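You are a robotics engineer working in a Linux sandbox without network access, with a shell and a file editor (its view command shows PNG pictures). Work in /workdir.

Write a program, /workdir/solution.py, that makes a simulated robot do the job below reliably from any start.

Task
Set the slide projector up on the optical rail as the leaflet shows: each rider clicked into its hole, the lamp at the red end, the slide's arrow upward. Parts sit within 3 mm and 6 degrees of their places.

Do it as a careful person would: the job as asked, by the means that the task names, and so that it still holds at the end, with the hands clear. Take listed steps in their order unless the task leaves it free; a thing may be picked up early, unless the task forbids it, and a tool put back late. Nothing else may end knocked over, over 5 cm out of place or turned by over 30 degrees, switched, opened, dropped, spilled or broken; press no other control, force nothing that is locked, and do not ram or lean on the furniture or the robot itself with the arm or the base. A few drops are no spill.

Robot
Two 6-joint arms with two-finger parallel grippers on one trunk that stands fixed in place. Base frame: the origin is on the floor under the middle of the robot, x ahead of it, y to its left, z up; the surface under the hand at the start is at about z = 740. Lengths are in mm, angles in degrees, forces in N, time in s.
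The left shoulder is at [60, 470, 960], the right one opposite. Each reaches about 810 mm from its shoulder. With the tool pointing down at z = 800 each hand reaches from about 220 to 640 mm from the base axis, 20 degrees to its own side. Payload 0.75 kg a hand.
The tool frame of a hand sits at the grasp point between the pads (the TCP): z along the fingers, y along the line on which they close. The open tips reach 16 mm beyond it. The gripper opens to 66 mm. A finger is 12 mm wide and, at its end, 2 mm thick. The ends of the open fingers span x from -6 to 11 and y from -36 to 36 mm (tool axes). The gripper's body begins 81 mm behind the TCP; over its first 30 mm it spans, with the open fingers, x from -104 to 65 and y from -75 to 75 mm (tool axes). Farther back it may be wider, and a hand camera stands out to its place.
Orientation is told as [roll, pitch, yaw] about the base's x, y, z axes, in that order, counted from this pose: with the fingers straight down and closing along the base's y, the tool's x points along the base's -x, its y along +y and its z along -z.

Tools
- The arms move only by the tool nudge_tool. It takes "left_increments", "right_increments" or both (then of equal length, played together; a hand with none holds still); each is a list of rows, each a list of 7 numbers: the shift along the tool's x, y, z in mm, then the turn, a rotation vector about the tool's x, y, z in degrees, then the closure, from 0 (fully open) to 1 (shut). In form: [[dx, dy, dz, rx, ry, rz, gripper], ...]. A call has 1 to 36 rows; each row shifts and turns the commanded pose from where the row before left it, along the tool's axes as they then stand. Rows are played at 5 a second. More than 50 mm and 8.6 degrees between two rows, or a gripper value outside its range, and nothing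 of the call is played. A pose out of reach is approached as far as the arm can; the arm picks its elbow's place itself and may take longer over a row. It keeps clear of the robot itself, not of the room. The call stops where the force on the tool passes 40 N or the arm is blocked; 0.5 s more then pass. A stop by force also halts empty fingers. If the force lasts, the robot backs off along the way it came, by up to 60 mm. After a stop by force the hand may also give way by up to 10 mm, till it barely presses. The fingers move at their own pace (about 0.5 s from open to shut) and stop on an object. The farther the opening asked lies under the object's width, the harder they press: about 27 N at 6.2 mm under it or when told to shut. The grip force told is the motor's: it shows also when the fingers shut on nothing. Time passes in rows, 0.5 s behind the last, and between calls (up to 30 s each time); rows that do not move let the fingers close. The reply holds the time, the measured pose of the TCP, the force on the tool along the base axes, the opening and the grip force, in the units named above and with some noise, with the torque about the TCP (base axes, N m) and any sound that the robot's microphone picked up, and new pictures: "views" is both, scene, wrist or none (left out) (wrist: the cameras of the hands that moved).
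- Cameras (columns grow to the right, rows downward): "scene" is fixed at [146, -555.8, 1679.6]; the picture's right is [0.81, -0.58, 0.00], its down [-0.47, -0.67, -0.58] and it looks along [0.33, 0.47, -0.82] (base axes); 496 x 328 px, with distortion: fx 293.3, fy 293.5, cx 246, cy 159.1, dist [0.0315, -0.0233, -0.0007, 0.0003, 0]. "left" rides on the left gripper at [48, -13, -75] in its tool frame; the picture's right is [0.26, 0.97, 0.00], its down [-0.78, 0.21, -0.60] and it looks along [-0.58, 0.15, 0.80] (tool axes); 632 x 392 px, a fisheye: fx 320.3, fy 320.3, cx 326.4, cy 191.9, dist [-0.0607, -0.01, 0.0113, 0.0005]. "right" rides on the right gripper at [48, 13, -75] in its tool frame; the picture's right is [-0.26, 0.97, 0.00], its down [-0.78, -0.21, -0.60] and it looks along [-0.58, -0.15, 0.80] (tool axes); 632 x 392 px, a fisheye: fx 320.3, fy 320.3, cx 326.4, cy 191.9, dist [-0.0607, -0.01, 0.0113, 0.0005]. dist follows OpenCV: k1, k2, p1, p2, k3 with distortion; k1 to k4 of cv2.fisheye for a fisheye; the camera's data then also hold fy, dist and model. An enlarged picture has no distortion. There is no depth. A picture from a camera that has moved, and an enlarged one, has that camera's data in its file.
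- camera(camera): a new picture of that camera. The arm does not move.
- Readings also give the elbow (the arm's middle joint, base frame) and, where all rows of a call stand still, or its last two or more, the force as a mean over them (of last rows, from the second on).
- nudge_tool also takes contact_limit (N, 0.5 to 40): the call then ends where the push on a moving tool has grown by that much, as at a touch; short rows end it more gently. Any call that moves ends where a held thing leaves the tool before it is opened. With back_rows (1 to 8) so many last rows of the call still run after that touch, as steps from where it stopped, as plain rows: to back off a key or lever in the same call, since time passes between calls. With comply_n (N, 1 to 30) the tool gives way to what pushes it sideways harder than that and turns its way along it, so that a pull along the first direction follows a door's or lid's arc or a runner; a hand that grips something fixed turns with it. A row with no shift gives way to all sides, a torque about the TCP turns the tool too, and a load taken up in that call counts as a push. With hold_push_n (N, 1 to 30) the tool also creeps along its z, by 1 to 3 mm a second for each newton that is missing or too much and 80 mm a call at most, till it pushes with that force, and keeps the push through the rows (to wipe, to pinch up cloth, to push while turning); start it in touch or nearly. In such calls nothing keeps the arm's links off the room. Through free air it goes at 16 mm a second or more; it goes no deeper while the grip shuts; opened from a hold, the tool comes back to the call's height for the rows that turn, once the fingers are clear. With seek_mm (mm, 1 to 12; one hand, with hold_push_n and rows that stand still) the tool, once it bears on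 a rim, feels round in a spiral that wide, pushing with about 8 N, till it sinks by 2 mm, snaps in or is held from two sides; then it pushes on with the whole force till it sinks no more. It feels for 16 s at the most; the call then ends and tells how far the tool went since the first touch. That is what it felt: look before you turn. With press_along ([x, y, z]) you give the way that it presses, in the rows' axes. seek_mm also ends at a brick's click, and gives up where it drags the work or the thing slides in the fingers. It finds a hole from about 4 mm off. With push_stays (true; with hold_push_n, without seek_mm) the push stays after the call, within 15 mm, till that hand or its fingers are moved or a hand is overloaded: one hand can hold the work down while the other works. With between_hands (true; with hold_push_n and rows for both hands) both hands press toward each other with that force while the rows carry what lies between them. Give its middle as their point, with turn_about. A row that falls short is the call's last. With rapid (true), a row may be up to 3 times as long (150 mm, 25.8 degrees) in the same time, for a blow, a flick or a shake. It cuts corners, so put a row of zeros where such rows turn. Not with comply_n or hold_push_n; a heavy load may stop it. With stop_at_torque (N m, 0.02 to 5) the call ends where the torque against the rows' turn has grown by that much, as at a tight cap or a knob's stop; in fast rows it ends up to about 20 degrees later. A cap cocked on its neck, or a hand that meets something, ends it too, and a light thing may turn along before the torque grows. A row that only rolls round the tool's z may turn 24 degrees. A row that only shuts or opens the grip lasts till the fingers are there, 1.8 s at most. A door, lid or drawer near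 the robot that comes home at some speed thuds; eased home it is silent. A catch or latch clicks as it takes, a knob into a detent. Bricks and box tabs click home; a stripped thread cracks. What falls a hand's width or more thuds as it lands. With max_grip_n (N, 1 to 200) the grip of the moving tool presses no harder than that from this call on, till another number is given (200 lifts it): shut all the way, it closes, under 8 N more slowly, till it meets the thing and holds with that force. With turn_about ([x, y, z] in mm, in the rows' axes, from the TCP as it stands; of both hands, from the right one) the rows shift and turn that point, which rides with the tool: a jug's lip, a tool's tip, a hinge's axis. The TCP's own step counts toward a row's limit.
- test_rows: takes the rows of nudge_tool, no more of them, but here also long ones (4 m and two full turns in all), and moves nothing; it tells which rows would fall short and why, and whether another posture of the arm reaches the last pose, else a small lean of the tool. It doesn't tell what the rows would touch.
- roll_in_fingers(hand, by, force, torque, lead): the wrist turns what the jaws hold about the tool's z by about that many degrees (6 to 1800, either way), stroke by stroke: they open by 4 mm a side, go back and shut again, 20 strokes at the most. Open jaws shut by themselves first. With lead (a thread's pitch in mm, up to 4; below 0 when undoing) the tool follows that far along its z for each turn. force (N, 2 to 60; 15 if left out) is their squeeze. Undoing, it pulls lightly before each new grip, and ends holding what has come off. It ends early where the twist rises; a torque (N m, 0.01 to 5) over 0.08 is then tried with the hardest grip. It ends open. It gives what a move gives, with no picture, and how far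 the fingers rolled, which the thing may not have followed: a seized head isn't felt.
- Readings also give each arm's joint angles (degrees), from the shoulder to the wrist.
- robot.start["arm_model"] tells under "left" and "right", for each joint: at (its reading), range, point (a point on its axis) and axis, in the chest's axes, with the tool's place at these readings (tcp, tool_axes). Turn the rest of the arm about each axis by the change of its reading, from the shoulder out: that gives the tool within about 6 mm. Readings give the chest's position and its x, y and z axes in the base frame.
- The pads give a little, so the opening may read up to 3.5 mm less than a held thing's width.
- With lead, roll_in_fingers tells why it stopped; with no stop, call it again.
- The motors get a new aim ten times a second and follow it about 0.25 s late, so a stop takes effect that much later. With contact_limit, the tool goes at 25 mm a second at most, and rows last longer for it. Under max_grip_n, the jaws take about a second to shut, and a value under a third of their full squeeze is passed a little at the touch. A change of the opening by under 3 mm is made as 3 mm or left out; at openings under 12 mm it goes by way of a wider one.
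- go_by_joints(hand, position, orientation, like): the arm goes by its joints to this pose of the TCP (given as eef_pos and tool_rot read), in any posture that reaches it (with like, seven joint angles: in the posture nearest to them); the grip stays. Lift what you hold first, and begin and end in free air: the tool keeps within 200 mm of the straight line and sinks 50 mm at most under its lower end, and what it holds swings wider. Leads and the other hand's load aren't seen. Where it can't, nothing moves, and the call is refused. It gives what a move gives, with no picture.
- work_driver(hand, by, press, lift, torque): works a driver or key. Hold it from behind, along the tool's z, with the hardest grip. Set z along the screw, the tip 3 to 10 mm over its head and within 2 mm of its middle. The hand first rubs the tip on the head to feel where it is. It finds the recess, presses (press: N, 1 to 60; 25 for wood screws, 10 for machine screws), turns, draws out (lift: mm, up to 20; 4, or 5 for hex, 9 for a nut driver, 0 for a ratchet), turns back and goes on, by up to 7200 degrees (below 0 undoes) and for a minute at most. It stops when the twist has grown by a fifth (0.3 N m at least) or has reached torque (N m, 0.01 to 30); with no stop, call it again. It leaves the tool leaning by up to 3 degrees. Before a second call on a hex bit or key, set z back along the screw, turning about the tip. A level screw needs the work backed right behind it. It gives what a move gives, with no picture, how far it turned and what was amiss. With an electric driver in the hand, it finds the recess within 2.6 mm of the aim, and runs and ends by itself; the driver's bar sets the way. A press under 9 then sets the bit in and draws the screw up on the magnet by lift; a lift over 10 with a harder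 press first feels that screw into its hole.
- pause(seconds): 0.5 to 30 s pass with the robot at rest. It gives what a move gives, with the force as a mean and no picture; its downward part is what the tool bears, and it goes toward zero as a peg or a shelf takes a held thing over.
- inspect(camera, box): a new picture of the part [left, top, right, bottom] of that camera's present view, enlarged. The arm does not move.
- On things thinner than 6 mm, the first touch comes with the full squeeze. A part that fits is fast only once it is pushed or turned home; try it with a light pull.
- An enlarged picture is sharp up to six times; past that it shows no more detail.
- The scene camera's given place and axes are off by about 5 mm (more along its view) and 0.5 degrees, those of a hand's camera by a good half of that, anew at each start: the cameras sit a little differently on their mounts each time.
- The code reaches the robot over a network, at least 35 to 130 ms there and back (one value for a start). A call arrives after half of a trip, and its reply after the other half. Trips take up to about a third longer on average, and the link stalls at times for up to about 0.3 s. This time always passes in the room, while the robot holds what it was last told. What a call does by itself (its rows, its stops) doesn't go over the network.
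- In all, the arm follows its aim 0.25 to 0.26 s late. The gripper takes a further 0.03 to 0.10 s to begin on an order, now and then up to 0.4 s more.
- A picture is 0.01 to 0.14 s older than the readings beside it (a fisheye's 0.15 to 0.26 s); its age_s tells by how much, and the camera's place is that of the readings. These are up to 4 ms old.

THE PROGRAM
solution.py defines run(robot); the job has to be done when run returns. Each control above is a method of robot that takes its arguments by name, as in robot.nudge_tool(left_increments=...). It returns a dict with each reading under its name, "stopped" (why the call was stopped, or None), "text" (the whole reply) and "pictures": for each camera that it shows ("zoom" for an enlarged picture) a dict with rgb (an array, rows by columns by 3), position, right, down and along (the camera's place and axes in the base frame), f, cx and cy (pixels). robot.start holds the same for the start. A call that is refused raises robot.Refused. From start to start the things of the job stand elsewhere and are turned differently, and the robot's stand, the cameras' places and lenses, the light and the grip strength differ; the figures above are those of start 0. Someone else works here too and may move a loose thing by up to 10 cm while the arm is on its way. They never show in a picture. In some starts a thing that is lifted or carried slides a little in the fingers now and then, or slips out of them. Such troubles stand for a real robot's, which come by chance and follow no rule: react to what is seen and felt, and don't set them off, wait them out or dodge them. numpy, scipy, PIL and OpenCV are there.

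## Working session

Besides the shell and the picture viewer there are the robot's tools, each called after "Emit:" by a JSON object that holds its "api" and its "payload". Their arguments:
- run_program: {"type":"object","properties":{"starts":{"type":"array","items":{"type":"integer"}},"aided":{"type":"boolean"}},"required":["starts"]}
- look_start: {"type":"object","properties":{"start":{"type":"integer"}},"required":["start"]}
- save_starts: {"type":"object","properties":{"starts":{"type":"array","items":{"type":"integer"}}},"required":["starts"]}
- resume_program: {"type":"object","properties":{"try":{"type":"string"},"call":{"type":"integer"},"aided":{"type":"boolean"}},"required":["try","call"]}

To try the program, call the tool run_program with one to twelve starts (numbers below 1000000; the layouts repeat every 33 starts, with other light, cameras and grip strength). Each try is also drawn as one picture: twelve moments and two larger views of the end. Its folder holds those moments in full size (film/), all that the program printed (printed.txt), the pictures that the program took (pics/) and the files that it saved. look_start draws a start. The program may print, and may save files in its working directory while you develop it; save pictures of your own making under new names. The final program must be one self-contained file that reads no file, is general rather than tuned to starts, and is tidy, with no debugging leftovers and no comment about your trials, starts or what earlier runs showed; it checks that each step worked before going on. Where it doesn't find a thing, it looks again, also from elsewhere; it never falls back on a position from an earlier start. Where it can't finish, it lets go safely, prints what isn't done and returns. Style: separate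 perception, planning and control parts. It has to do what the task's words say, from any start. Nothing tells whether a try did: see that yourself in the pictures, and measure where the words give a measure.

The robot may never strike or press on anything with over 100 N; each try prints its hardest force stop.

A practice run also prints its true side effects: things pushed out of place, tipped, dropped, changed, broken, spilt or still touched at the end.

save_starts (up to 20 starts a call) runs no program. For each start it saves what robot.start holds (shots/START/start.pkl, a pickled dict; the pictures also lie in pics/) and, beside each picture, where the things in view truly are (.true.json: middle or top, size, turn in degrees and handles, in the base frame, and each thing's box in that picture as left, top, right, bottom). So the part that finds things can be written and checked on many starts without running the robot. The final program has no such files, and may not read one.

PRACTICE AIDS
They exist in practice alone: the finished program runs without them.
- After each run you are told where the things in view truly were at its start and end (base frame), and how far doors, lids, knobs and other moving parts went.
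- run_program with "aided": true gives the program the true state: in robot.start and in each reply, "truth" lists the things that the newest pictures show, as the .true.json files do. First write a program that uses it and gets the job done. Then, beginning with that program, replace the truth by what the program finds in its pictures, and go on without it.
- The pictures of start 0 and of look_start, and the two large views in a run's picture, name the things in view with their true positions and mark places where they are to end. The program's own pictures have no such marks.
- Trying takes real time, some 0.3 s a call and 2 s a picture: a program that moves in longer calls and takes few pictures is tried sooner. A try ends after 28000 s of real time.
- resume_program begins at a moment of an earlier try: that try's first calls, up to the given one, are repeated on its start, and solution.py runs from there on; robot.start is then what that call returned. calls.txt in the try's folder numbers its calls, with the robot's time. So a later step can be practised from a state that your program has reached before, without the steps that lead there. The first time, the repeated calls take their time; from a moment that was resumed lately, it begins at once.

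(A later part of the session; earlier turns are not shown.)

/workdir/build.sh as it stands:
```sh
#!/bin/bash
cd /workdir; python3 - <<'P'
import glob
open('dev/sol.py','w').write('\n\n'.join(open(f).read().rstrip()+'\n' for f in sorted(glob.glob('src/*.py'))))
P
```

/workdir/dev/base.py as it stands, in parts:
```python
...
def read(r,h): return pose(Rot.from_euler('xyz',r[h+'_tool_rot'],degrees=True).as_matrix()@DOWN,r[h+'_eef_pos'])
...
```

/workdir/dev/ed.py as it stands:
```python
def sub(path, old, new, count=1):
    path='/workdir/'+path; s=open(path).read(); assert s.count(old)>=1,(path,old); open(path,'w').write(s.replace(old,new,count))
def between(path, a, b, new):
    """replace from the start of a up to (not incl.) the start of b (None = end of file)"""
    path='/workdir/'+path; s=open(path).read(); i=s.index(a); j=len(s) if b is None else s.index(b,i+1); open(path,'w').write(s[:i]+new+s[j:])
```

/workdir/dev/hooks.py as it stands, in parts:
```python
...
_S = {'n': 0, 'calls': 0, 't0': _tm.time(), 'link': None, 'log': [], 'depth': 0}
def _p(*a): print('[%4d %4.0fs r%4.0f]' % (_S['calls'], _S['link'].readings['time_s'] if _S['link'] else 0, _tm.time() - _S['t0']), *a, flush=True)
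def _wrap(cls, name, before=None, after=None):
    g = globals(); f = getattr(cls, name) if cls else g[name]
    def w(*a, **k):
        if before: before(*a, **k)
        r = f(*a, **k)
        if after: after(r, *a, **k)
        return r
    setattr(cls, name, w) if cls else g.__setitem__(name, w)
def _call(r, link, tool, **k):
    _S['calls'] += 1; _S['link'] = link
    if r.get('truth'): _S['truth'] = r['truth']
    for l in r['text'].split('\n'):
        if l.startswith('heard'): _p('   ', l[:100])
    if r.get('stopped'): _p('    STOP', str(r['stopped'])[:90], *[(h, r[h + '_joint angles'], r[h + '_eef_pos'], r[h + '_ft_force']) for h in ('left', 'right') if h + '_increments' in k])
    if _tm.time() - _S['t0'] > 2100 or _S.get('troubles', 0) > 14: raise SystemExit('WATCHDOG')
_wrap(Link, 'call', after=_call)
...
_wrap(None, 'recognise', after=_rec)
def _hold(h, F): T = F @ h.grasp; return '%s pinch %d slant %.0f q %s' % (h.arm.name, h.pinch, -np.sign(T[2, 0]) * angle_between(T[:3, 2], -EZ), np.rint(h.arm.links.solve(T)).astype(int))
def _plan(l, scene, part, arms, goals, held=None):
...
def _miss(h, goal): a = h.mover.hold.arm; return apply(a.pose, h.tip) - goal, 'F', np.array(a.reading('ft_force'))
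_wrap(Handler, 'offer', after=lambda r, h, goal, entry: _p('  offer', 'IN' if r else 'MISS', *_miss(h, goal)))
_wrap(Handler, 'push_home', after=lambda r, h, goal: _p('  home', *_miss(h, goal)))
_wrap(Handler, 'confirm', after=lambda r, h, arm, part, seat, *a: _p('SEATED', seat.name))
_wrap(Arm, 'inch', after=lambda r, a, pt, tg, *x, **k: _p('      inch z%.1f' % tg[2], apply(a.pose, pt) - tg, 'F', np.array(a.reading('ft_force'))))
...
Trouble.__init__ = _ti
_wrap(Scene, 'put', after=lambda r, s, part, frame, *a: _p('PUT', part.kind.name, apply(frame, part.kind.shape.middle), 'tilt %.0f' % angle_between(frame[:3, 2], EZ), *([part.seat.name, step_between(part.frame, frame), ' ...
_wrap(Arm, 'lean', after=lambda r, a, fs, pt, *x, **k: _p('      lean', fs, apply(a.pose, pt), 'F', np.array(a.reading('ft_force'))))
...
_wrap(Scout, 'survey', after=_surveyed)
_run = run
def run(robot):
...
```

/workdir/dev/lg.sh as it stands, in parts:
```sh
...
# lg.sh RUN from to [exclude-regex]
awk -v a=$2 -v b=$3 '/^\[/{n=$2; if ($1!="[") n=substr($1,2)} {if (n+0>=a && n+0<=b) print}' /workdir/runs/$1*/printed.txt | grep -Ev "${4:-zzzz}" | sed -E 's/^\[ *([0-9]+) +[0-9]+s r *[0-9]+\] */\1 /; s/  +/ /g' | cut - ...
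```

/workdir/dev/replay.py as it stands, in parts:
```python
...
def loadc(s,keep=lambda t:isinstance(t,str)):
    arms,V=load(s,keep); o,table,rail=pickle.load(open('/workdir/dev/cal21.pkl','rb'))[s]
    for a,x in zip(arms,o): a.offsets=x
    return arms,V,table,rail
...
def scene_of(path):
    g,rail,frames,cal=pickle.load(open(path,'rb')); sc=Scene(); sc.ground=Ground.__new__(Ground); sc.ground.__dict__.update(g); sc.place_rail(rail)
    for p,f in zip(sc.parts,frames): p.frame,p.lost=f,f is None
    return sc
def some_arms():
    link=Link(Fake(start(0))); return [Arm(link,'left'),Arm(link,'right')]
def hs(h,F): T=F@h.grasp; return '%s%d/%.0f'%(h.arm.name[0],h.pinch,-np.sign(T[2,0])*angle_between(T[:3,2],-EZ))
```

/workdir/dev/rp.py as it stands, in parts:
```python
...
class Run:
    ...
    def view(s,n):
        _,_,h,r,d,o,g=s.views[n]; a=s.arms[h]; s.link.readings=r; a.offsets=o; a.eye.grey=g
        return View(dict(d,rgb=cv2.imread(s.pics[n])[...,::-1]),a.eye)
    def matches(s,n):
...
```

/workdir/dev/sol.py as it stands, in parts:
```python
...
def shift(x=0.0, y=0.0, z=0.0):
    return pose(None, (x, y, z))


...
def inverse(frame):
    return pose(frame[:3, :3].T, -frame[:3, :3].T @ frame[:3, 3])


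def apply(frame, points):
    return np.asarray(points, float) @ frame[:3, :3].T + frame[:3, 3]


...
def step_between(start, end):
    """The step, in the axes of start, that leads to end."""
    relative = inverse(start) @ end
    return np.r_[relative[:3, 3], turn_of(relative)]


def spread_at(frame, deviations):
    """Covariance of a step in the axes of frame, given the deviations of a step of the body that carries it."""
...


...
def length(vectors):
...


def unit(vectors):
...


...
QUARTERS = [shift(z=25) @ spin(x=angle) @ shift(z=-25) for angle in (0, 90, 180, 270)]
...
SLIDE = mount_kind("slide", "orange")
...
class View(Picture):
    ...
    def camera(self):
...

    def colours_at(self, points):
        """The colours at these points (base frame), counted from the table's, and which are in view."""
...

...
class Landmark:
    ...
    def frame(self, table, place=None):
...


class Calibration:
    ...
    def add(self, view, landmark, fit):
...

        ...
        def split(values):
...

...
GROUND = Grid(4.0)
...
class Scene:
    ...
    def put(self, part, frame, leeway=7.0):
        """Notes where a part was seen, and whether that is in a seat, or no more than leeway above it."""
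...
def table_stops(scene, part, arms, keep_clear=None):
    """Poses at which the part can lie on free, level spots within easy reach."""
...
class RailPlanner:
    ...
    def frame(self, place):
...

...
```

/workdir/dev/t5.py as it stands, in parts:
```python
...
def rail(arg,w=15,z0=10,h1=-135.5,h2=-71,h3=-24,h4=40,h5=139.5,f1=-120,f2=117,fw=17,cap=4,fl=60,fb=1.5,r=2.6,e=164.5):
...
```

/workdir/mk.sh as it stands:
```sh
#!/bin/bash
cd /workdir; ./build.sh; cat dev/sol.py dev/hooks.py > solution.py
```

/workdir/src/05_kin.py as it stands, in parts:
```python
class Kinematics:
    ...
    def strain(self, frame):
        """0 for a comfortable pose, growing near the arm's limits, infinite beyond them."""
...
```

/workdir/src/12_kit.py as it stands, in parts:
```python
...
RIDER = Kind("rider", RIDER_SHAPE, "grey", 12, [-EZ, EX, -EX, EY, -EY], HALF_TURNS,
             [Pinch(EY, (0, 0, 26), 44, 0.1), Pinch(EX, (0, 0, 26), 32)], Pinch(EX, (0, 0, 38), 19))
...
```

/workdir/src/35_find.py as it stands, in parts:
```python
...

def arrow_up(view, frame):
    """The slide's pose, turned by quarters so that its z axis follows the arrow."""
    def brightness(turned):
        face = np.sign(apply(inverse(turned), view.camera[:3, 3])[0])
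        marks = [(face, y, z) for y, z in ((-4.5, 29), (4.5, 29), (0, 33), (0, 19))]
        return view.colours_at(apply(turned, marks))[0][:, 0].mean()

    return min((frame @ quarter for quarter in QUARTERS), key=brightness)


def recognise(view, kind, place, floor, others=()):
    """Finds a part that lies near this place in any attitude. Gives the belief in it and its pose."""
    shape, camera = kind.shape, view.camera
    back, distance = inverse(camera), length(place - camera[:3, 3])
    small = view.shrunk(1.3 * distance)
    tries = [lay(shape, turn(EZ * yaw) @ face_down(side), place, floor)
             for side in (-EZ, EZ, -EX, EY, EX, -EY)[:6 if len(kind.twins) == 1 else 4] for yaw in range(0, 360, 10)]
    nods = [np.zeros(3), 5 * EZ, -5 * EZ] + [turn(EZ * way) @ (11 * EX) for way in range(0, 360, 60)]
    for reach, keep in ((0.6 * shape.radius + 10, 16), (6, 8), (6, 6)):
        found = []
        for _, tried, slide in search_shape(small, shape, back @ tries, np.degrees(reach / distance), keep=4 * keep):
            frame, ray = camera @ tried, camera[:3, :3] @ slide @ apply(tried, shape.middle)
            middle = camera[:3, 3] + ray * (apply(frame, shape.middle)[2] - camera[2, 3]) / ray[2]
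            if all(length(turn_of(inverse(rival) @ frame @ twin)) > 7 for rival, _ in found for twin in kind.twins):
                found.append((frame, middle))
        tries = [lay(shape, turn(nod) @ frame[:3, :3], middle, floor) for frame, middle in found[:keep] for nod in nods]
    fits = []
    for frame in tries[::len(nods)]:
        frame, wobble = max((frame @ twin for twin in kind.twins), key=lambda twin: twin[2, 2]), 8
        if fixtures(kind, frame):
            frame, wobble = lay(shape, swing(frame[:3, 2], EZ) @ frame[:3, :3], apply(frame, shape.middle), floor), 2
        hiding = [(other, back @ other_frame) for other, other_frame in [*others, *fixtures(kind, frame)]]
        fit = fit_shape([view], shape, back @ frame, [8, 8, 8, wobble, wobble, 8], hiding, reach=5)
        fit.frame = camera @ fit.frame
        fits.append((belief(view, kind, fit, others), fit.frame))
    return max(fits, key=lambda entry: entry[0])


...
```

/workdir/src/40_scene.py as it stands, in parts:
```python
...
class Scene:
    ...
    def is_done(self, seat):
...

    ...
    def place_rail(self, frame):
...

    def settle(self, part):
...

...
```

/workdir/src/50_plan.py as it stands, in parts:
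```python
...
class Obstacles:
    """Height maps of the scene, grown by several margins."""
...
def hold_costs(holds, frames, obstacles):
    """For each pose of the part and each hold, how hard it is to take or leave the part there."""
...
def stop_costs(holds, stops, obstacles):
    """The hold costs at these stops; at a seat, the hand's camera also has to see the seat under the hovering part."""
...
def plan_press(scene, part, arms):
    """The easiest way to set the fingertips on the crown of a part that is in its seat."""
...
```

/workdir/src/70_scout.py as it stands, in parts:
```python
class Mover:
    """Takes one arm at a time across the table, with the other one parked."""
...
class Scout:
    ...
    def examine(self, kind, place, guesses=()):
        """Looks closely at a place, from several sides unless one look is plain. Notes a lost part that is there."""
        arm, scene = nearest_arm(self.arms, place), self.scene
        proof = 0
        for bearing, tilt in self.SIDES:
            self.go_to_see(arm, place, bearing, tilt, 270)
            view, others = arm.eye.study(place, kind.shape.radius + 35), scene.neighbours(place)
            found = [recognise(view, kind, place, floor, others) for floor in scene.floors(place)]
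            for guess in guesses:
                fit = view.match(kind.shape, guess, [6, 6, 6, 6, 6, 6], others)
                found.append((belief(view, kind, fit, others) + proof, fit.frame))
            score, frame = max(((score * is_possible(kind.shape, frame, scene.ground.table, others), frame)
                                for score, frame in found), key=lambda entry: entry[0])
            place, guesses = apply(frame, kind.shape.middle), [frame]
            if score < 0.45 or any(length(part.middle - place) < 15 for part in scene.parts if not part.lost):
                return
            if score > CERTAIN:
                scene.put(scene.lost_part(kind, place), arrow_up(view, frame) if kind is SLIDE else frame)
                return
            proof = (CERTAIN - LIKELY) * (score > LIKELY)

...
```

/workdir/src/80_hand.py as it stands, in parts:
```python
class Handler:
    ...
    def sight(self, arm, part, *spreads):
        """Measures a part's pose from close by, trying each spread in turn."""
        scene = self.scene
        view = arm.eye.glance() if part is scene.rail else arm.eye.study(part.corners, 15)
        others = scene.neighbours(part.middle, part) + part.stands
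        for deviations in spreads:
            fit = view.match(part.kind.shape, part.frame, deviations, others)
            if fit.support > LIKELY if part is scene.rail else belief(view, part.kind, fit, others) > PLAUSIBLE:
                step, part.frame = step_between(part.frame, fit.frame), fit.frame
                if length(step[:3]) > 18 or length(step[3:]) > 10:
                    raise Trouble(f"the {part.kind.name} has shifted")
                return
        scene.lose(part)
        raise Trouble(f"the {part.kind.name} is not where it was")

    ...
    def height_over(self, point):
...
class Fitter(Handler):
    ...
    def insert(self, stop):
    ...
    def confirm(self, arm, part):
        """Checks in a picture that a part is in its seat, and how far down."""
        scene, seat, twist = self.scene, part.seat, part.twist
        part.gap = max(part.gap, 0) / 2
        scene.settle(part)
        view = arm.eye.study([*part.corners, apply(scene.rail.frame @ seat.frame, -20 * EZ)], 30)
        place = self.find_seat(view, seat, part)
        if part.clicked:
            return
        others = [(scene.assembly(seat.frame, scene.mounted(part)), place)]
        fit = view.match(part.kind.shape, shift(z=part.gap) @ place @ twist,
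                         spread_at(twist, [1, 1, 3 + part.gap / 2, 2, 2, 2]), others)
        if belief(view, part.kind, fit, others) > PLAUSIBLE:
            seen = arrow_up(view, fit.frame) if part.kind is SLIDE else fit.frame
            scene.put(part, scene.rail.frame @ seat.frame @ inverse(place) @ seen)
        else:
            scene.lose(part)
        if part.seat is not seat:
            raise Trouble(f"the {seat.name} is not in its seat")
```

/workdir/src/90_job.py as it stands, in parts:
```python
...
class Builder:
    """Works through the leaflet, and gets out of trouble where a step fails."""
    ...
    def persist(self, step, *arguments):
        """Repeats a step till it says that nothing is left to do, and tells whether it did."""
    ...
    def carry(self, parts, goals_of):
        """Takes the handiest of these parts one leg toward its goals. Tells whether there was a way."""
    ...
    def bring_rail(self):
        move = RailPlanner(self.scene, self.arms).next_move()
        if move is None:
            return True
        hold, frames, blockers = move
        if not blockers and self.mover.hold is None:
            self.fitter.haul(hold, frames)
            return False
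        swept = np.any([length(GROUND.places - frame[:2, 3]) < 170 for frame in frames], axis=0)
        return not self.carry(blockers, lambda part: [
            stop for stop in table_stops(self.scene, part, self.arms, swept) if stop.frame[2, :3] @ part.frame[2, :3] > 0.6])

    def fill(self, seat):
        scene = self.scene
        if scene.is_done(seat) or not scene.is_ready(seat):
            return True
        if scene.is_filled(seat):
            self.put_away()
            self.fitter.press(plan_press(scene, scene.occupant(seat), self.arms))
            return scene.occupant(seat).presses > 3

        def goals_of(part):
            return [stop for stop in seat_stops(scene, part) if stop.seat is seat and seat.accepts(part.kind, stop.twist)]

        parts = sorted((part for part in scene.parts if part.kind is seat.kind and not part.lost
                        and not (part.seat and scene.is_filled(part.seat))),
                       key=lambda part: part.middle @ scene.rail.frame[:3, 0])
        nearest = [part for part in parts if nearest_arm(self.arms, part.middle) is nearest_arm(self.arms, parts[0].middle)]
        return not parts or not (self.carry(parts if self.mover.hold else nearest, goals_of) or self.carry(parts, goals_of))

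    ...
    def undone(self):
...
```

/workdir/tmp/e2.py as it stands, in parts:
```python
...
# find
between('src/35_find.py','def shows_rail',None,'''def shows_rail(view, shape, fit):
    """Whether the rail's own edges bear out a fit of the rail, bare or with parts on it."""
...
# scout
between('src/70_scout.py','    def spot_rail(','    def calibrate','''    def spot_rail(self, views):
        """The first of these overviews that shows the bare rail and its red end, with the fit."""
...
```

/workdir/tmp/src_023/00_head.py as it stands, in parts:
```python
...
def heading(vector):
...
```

```bash
cd /workdir; cat > tmp/e3.py <<'P'
import sys; sys.path.insert(0,'/workdir/dev')
from ed import *
between('src/35_find.py','def arrow_up','def recognise','''def heed_arrow(view, kind, frame):
    """A part's pose; for a slide whose face shows, turned by quarters so that its z axis follows the arrow."""
    facing = unit(apply(inverse(frame), view.camera[:3, 3]) - kind.shape.middle)[0]
    if kind is not SLIDE or abs(facing) < 0.22:
        return frame
    marks = [(np.sign(facing), y, z) for y, z in ((-4.5, 29), (4.5, 29), (0, 33), (0, 19))]
    return min((frame @ quarter for quarter in QUARTERS),
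               key=lambda turned: view.colours_at(apply(turned, marks))[0][:, 0].mean())


''')
sub('src/70_scout.py','arrow_up(view, frame) if kind is SLIDE else frame','heed_arrow(view, kind, frame)')
sub('src/80_hand.py','''                step, part.frame = step_between(part.frame, fit.frame), fit.frame
''','''                frame = heed_arrow(view, part.kind, fit.frame)
                step, part.frame = step_between(part.frame, frame), frame
''')
sub('src/80_hand.py','''            seen = arrow_up(view, fit.frame) if part.kind is SLIDE else fit.frame
            scene.put(part, scene.rail.frame @ seat.frame @ inverse(place) @ seen)
''','''            scene.put(part, scene.rail.frame @ seat.frame @ inverse(place) @ heed_arrow(view, part.kind, fit.frame))
''')
sub('src/80_hand.py','''        scene, seat, twist = self.scene, part.seat, part.twist
        part.gap = max(part.gap, 0) / 2
        scene.settle(part)
''','''        scene, seat, twist, gap = self.scene, part.seat, part.twist, max(part.gap, 0)
''')
sub('src/80_hand.py','''shift(z=part.gap) @ place @ twist,
                         spread_at(twist, [1, 1, 3 + part.gap / 2, 2, 2, 2]), others)''','''shift(z=gap / 2) @ place @ twist,
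                         spread_at(twist, [1, 1, 3 + gap / 4, 2, 2, 2]), others)''')
between('src/90_job.py','        swept = np.any','    def fill','''        swept = np.any([length(GROUND.places - frame[:2, 3]) < 170 for frame in frames], axis=0)

        def goals_of(part):
            stops = table_stops(self.scene, part, self.arms, swept)
            return [stop for stop in stops if stop.frame[2, :3] @ part.frame[2, :3] > 0.6] or stops

        return not self.carry(blockers, goals_of)

''')
h='dev/hooks.py'
sub(h,"def _p(*a): print('[%4d %4.0fs r%4.0f]' % (_S['calls'], _S['link'].readings['time_s'] if _S['link'] else 0, _tm.time() - _S['t0']), *a, flush=True)",
"def _p(*a): print('[%4d %4.0fs r%4.0f]' % (_S['calls'], _S['link'].readings['time_s'] if _S['link'] else 0, _tm.time() - _S['t0']), *a, flush=True, file=_S['f'])")
sub(h,"return '%s pinch %d slant %.0f q %s' % (h.arm.name, h.pinch,","return '%s pinch %d slant %.0f q %s' % (h.arm.name, (h.part.kind.pinches + [h.pinch]).index(h.pinch),")
sub(h,"_wrap(Handler, 'offer', after=lambda r, h, goal, entry: _p('  offer', 'IN' if r else 'MISS', *_miss(h, goal)))","_wrap(Fitter, 'offer', after=lambda r, h, goal, entry: _p('  offer', 'IN' if h.height_over(goal) < entry - 2.5 else 'MISS', *_miss(h, goal), 'spot', r - goal))\n_wrap(None, 'next_probe', after=lambda r, m: m and _p('  probe', r, np.array(m).tolist()))\n_wrap(Fitter, 'press', before=lambda f, h: _p('press', h.part.seat.name, 'gap %.1f' % h.part.gap, _hold(h, h.part.frame)))\n_wrap(Scout, 'is_in_seat', after=lambda r, s, a, p: _p('  audit', p.seat.name, r))")
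sub(h,"_wrap(Handler, 'push_home', after=lambda r, h, goal: _p('  home', *_miss(h, goal)))","_wrap(Fitter, 'push_home', after=lambda r, h, goal: _p('  home', r, *_miss(h, goal)))")
sub(h,"_wrap(Handler, 'confirm', after=lambda r, h, arm, part, seat, *a: _p('SEATED', seat.name))","_wrap(Fitter, 'confirm', after=lambda r, h, arm, part: _p('SEATED', part.seat.name, 'gap %.1f' % part.gap, 'clicked' * part.clicked))")
sub(h,"'fast' * part.fast","'gap %.1f' % part.gap")
between(h,"_run = run",None,'''_persist = Builder.persist
def _per(self, step, *a):
    def st(*a):
        try: return step(*a)
        except (ValueError, cv2.error): _p('ERROR', _tb.format_exc()); _S['troubles'] = _S.get('troubles', 0) + 2; raise
    return _persist(self, st, *a)
Builder.persist = _per
_run = run
def run(robot):
    _S['f'] = open('dbg.txt', 'w')
    try: _run(robot)
    except BaseException: print(_tb.format_exc()[-700:]); _p(_tb.format_exc())
    print('troubles', _S.get('troubles', 0), 'calls', _S['calls'])
    _S['f'].close()
    _pk.dump((robot.start, _S['log']), open('log.pkl', 'wb'))
''')
sub('dev/lg.sh','printed.txt','dbg.txt')
P
python3 tmp/e3.py; ./mk.sh; cat dev/replay.py; cat dev/t21.py; cat > dev/flake.py <<'P'
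"""poor man's pyflakes: undefined global names and unused definitions / attributes"""
import ast,builtins,sys,re,symtable
f=sys.argv[1] if len(sys.argv)>1 else '/workdir/dev/sol.py'
src=open(f).read(); top=symtable.symtable(src,f,'exec')
G={s.get_name() for s in top.get_symbols() if s.is_assigned() or s.is_imported() or s.is_namespace()}|set(dir(builtins))
def walk(t):
    for s in t.get_symbols():
        if s.is_global() and s.is_referenced() and s.get_name() not in G: print('undefined',t.get_name(),s.get_name())
    for c in t.get_children(): walk(c)
walk(top)
T=ast.parse(src); used=set(); defs=set(); attrs=set()
for n in ast.walk(T):
    if isinstance(n,ast.Name): (used if isinstance(n.ctx,ast.Load) else defs).add(n.id)
    if isinstance(n,ast.Attribute):
        (used if isinstance(n.ctx,ast.Load) else defs).add(n.attr)
        if isinstance(n.ctx,ast.Load) and not (isinstance(n.value,ast.Name) and n.value.id in('np','cv2','itertools','Rotation')): attrs.add(n.attr)
    if isinstance(n,(ast.FunctionDef,ast.ClassDef)): defs.add(n.name)
print('unused',sorted(defs-used))
import numpy as np
print('unknown attrs',sorted(a for a in attrs-defs if not any(hasattr(o,a) for o in(np.zeros(1),[],{},'',np.linalg,np.ma))))
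for fn in ast.walk(T):
    if isinstance(fn,ast.FunctionDef):
        st={n.id for n in ast.walk(fn) if isinstance(n,ast.Name) and isinstance(n.ctx,ast.Store)}|{a.arg for a in fn.args.args}
        ld={n.id for n in ast.walk(fn) if isinstance(n,ast.Name) and isinstance(n.ctx,ast.Load)}
        if st-ld-{'_','self'}: print('unused local',fn.name,st-ld-{'_','self'})
print('long lines',[i+1 for i,l in enumerate(src.split('\n')) if len(l)>120], 'lines',src.count('\n'))
P
python3 dev/flake.py
```

```text
from viz import *
import types,time
class Fake:
    Refused=KeyError
    def __init__(s,S): s.start=S
STARTS=[34,35,36,45,46,50,56,58,63]
def load(path,keep=lambda tag:True):
    if isinstance(path,int): path=f'/workdir/runs/021_start{path}/log.pkl'
    S,L=pickle.load(open(path,'rb')); link=Link(Fake(S)); arms={h:Arm(link,h) for h in('left','right')}; eyes={h:a.eye for h,a in arms.items()}; V=[]
    for h,r,d,tag in L:
        if not keep(tag): continue
        link.readings=r; d['rgb']=cv2.imdecode(d['rgb'],1); V.append(View(d,eyes[h])); V[-1].tag=tag
    return list(arms.values()),V
def dr(v,items,**k): B=inverse(v.camera); return np.ascontiguousarray(draw(v,[(s,B@T) for s,T in items],**k)[::-1,::-1])
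def loadc(s,keep=lambda t:isinstance(t,str)):
    arms,V=load(s,keep); o,table,rail=pickle.load(open('/workdir/dev/cal21.pkl','rb'))[s]
    for a,x in zip(arms,o): a.offsets=x
    return arms,V,table,rail
def gimg(m): return np.repeat(np.clip(255*np.asarray(m,float),0,255).astype(np.uint8)[::-1,::-1,None],3,2)
KINDS={'lamp':LAMP,'holder':HOLDER,'screen':SCREEN,'filter':FILTER,'blue':CONDENSER,'slide':SLIDE,'red':OBJECTIVE,'rider':RIDER,'rail':RAIL}
def kind_of(t): return next((k for n,k in KINDS.items() if n in t['name']),None)
def loadg(s,keep=lambda t:isinstance(t,str)):
    arms,V,table,rail=loadc(s,keep)
    for e in {v.eye for v in V}: e.grey=table_colour([v for v in V if v.eye is e and v.tag=='lookout'],table)
    return arms,V,table,rail
def scene_of(path):
    g,rail,frames,cal=pickle.load(open(path,'rb')); sc=Scene(); sc.ground=Ground.__new__(Ground); sc.ground.__dict__.update(g); sc.place_rail(rail)
    for p,f in zip(sc.parts,frames): p.frame,p.lost=f,f is None
    return sc
def some_arms():
    link=Link(Fake(start(0))); return [Arm(link,'left'),Arm(link,'right')]
def hs(h,F): T=F@h.grasp; return '%s%d/%.0f'%(h.arm.name[0],h.pinch,-np.sign(T[2,0])*angle_between(T[:3,2],-EZ))
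from replay import *
arms=some_arms()
for path in sorted(glob.glob(f'../runs/{sys.argv[1]}/scene.pkl')):
    sc=scene_of(path); print('==',path.split('/')[2]); t0=time.time()
    B=Builder.__new__(Builder); B.arms,B.scene,B.shaken=arms,sc,False; B.mover=Mover(arms,sc); B.scout=types.SimpleNamespace(search_again=lambda:0)
    class H:
        def pick(s,h): B.mover.hold=h; h.part.seat=None; print(' ',h.part.kind.name[:3],hs(h,h.part.frame),end='')
        def set_down(s,F): h=B.mover.hold; h.part.frame=F; B.mover.hold=None; print('>T',F[:2,3].round(),hs(h,F),end=';')
        def insert(s,st): h=B.mover.hold; p=h.part; p.frame,p.seat,p.twist=st.frame,st.seat,st.twist; B.mover.hold=None; print('>'+st.seat.name[-1],hs(h,st.frame),'' if sc.is_done(st.seat) else 'HALT',end=';')
        def haul(s,h,fr): print('  haul',fr[0][:2,3].round(),round(heading(fr[0][:3,0])),fr[-1][:2,3].round(),round(heading(fr[-1][:3,0])),hs(h,fr[0]),np.max([h.arm.links.strain(f@h.grasp) for f in fr]).round(1)); sc.place_rail(fr[-1])
    B.handler=H(); B.persist(B.bring_rail)
    for seat in sc.seats*2: B.persist(B.fill,seat)
    print('\n  undone',[s.name for s in sc.seats if not sc.is_done(s)],round(time.time()-t0))
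unused ['_']
unknown attrs ['Refused', 'accumulate', 'as_matrix', 'as_rotvec', 'sliding_window_view', 'stride_tricks']
unused local stop_costs {'row'}
long lines [375, 615, 866, 970, 1061, 1137, 1193, 1287, 1329, 1419, 1449, 1503, 1723, 1725, 2033, 2299, 2304, 2305] lines 2348
```

```bash
cd /workdir/dev; sed -i "s/%(h.arm.name\[0\],h.pinch,/%(h.arm.name[0],(h.part.kind.pinches+[h.pinch]).index(h.pinch),/" replay.py; cat > t21.py <<'P'
from replay import *
arms=some_arms()
for path in sorted(glob.glob(f'../runs/{sys.argv[1]}/scene.pkl')):
    sc=scene_of(path); print('==',path.split('/')[2]); t0=time.time()
    B=Builder.__new__(Builder); B.arms,B.scene,B.troubles,B.patience=arms,sc,0,40; B.mover=Mover(arms,sc); B.scout=types.SimpleNamespace(search_for=lambda p:0)
    class H:
        def pick(s,h): B.mover.hold=h; h.part.seat=None; print(' ',h.part.kind.name[:3],hs(h,h.part.frame),'c%.1f'%hold_costs([h],[h.part.frame],Obstacles(sc,h.part))[0,0],end='')
        def set_down(s,F): h=B.mover.hold; h.part.frame=F; B.mover.hold=None; print('>T',F[:2,3].round(),hs(h,F),end=';')
        def insert(s,st):
            h=B.mover.hold; p=h.part; c=stop_costs([h],[st],Obstacles(sc,p))[0,0]; p.frame,p.seat,p.twist,p.clicked=st.frame,st.seat,st.twist,p.kind is RIDER; B.mover.hold=None
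            print('>'+st.seat.name[-1],hs(h,st.frame),'c%.1f'%c,'P'+hs(plan_press(sc,p,arms),p.frame) if sc.is_done(st.seat) else 'HALT',end=';')
        def haul(s,h,fr): print('  haul',fr[0][:2,3].round(),round(heading(fr[0][:3,0])),fr[-1][:2,3].round(),round(heading(fr[-1][:3,0])),hs(h,fr[0]),np.max([h.arm.links.strain(f@h.grasp) for f in fr]).round(1)); sc.place_rail(fr[-1])
    B.fitter=H(); B.persist(B.bring_rail)
    for seat in sc.seats*2: B.persist(B.fill,seat)
    print('\n  undone',B.undone(),round(time.time()-t0))
P
python3 t21.py '023*'
cat > t27.py <<'P'
from rp import *
for s in (99,100,103,108):
    R=Run(f'023_start{s}')
    for n in R.views:
        for m in R.matches(n):
            if m.name=='slide':
                v=R.view(n); f=unit(apply(inverse(m.fit), v.camera[:3, 3]) - SLIDE.shape.middle)[0]
                marks = [(np.sign(f), y, z) for y, z in ((-4.5, 29), (4.5, 29), (0, 33), (0, 19))]
                print(s,n,'%.2f'%f,'%.2f'%m.support,np.array([v.colours_at(apply(m.fit@q, marks))[0][:, 0].mean() for q in QUARTERS]))
P
python3 t27.py
```

```text
== 023_start100
  haul [416.   2.] 165 [416.   2.] -150 r2/15 0.1
  rid r1/15 c0.0>T [ 432. -268.] r1/15;  rid r1/8 c0.0>T [ 348. -260.] r1/7;  haul [416.   2.] -150 [348. -40.] -90 r2/15 0.0
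  rid l1/8 c0.0>1 l1/8 c0.0 Pl2/11;  rid l0/8 c0.0>2 l0/8 c0.0 Pl2/11;  rid l0/7 c0.0>3 l0/8 c0.0 Pl2/11;  rid r1/8 c0.0>4 r1/8 c0.0 Pr2/11;  rid r1/15 c0.0>5 r1/15 c0.0 Pr2/11;  lam l8/-45 c1.6>1 l8/45 c1.8 Pl12/11;  hol l2/7 c0.0>2 l2/7 c0.0 Pr4/11;  hol l2/7 c0.0>3 l2/8 c0.0 Pl4/11;  hol r0/0 c0.1>4 r0/-0 c0.5 Pr4/11;  scr r0/7 c0.0>5 r0/8 c0.0 Pr2/11;  yel l2/15 c0.0>1 l2/15 c1.6 Pl12/11;  blu r1/15 c0.0>2 r1/15 c0.2 Pl12/11;  sli r1/8 c0.0>3 r1/8 c0.2 Pl12/11;  red r1/8 c0.0>4 r1/7 c0.2 Pr12/11;
  undone [] 30
== 023_start103
  haul [430. -69.] 13 [430. -69.] -90 r2/8 0.0
  haul [430. -69.] -90 [356. -96.] -90 r2/15 0.0
  rid l1/15 c0.0>1 l1/15 c0.0 Pl2/11;  rid l1/8 c0.0>2 l1/8 c0.0 Pr2/11;  rid r0/26 c0.5>3 r0/23 c0.1 Pr2/11;  rid r1/8 c0.0>4 r1/8 c0.0 Pr2/11;  rid r1/15 c0.0>5 r1/15 c0.0 Pr2/11;  lam l2/-15 c0.7>T [550.   0.] l2/-15;  lam r2/30 c0.3>1 r2/-60 c3.7 Pl12/11;  hol l3/7 c0.0>2 l3/7 c0.0 Pr4/11;  hol l2/15 c0.0>3 l2/15 c0.2 Pr4/11;  hol r0/1 c0.1>4 r0/-0 c0.5 Pr4/11;  scr r0/8 c0.0>5 r0/8 c0.0 Pr2/11;  yel l2/15 c0.0>1 l2/15 c1.6 Pr12/11;  blu r1/8 c0.0>2 r1/8 c0.2 Pr12/11;  sli r1/8 c0.0>3 r1/8 c0.2 Pr12/11;  red r1/8 c0.0>4 r1/8 c0.2 Pr12/11;
  undone [] 21
== 023_start104
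  rid l1/8 c0.0>1 l1/8 c0.0 Pl2/11;  rid l1/7 c0.0>2 l1/7 c0.0 Pl2/11;  rid l1/15 c0.0>3 l1/15 c1.6 Pl2/11;  rid r1/8 c0.0>4 r1/8 c0.0 Pr2/11;  rid r1/15 c0.0>5 r1/15 c0.0 Pr2/11;  lam l4/63 c3.8>1 l4/-30 c1.1 Pl12/11;  hol l3/8 c0.0>2 l3/8 c0.0 Pl4/11;  hol l2/7 c0.0>3 l2/8 c0.0 Pl4/11;  hol r0/8 c0.0>4 r0/7 c0.6 Pr4/11;  scr r0/7 c0.0>5 r0/8 c0.0 Pr2/11;  yel l0/14 c0.0>1 l0/15 c1.6 Pl12/11;  blu r1/30 c0.2>2 r1/30 c1.6 Pl12/11;  sli r1/23 c0.1>3 r1/23 c0.4 Pl12/11;  red r1/8 c0.0>4 r1/7 c0.2 Pr12/11;
  undone [] 13
== 023_start108
  haul [470. -44.] -89 [356. -72.] -90 r2/15 0.0
  rid l1/15 c0.0>1 l1/15 c0.0 Pl2/11;  rid l1/8 c0.0>2 l1/7 c0.0 Pl2/11;  rid l0/20 c0.4>3 l0/15 c0.1 Pr2/11;  rid r1/8 c0.0>4 r1/8 c0.0 Pr2/11;  rid r0/15 c0.1>5 r0/15 c0.0 Pr2/11;  lam l4/30 c0.2>T [500.  46.] l4/30;  lam r1/45 c0.9>1 r1/-45 c1.6 Pl12/11;  hol l2/7 c0.0>2 l2/8 c0.0 Pr4/11;  hol l3/15 c0.0>3 l3/15 c0.1 Pr4/11;  hol r0/1 c0.1>4 r0/0 c0.5 Pr4/11;  scr r0/8 c0.0>5 r0/8 c0.0 Pr2/11;  yel l2/14 c0.0>1 l2/15 c1.6 Pr12/22;  blu r1/8 c0.0>2 r1/8 c0.2 Pl12/11;  sli r1/8 c0.0>3 r1/7 c0.2 Pr12/11;  red r1/8 c0.0>4 r1/7 c0.2 Pr12/11;
  undone [] 20
== 023_start112
  haul [ 437. -129.] 141 [ 416. -116.] -120 r2/15 0.0
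  haul [ 416. -116.] -120 [ 356. -104.] -90 r2/15 0.0
  rid l0/8 c0.0>1 l0/8 c0.0 Pl2/11;  rid l1/-4 c0.1>2 l1/15 c0.1 Pr2/11;  rid r0/24 c1.7>3 r0/15 c0.0 Pr2/11;  rid r1/8 c0.0>4 r1/7 c0.0 Pr2/11;  rid r1/21 c0.0>5 r1/8 c0.0 Pr2/11;  lam l0/15 c0.0>1 l0/15 c0.0 Pl12/11;  hol l3/8 c0.0>2 l3/7 c0.0 Pr4/11;  hol l2/15 c0.0>3 l2/15 c0.4 Pr4/11;  hol r0/0 c0.1>4 r0/0 c0.5 Pr4/11;  scr r0/7 c0.0>5 r0/8 c0.0 Pr2/11;  yel l2/15 c0.0>1 l2/15 c1.6 Pr12/11;  blu r1/24 c0.1>2 r1/8 c0.2 Pr12/11;  sli r1/8 c0.0>3 r1/7 c0.2 Pr12/11;  red r1/8 c0.0>4 r1/7 c0.2 Pr12/11;
  undone [] 13
== 023_start99
  rid r1/7 c0.0>T [ 568. -212.] r1/8;  haul [431. -13.] -150 [364. -96.] -90 r2/15 0.0
  rid l1/8 c0.0>1 l1/7 c0.0 Pl2/11;  rid l1/2 c0.0>2 l1/15 c0.1 Pr2/11;  rid l0/26 c0.2>3 l0/23 c0.5 Pr2/11;  rid r1/8 c0.0>4 r1/8 c0.0 Pr2/11;  rid r1/15 c0.0>5 r1/15 c0.0 Pr2/11;  lam l4/38 c0.5>T [457. -24.] l4/37;  lam r1/45 c0.9>1 r1/-45 c1.6 Pl12/11;  hol l3/8 c0.0>2 l3/7 c0.0 Pr4/11;  hol l2/15 c0.0>3 l2/15 c0.3 Pr4/11;  hol r0/0 c0.1>4 r0/-0 c0.5 Pr4/11;  scr r0/7 c0.0>5 r0/7 c0.0 Pr2/11;  yel l2/15 c0.0>1 l2/15 c1.6 Pr12/11;  blu r1/8 c0.0>2 r1/7 c0.2 Pr12/11;  sli r1/8 c0.0>3 r1/8 c0.2 Pr12/11;  red r1/8 c0.0>4 r1/7 c0.2 Pr12/11;
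  undone [] 21
100 802 -0.36 0.79 [-1.4  -0.57 -0.87 -0.56]
100 812 -0.50 0.70 [-1.45 -0.45 -0.79 -0.5 ]
100 814 -0.50 0.74 [-1.16 -0.19 -0.51 -0.21]
100 816 -0.50 0.65 [-1.28 -0.32 -0.61 -0.33]
100 834 -0.38 0.61 [-1.28 -0.4  -0.68 -0.4 ]
103 522 -0.37 0.79 [-1.29 -0.47 -0.77 -0.45]
103 532 -0.50 0.71 [-1.29 -0.32 -0.64 -0.31]
103 534 -0.51 0.83 [-1.2  -0.2  -0.51 -0.21]
103 536 -0.51 0.63 [-1.25 -0.32 -0.61 -0.33]
103 551 -0.43 0.63 [-1.3  -0.36 -0.69 -0.36]
108 591 0.38 0.85 [-1.33 -0.49 -0.81 -0.51]
108 601 0.51 0.77 [-1.31 -0.35 -0.66 -0.33]
108 603 0.51 0.73 [-1.23 -0.23 -0.55 -0.22]
108 605 0.51 0.64 [-1.36 -0.37 -0.7  -0.37]
108 621 0.36 0.62 [-1.26 -0.35 -0.65 -0.36]
```

```bash
cd /workdir; sed -i "s/if _tm.time() - _S\['t0'\] > 2100 or _S.get('troubles', 0) > 14: raise SystemExit('WATCHDOG')/if _tm.time() - _S['t0'] > 4000 or link.readings['time_s'] > 2000 or _S.get('troubles', 0) > 14: raise SystemExit('WATCHDOG')/" dev/hooks.py; ./mk.sh; grep -n WATCHDOG solution.py; python3 -c "import solution"; cp -r src tmp/src_026
```

```text
2370:    if _tm.time() - _S['t0'] > 4000 or link.readings['time_s'] > 2000 or _S.get('troubles', 0) > 14: raise SystemExit('WATCHDOG')
```

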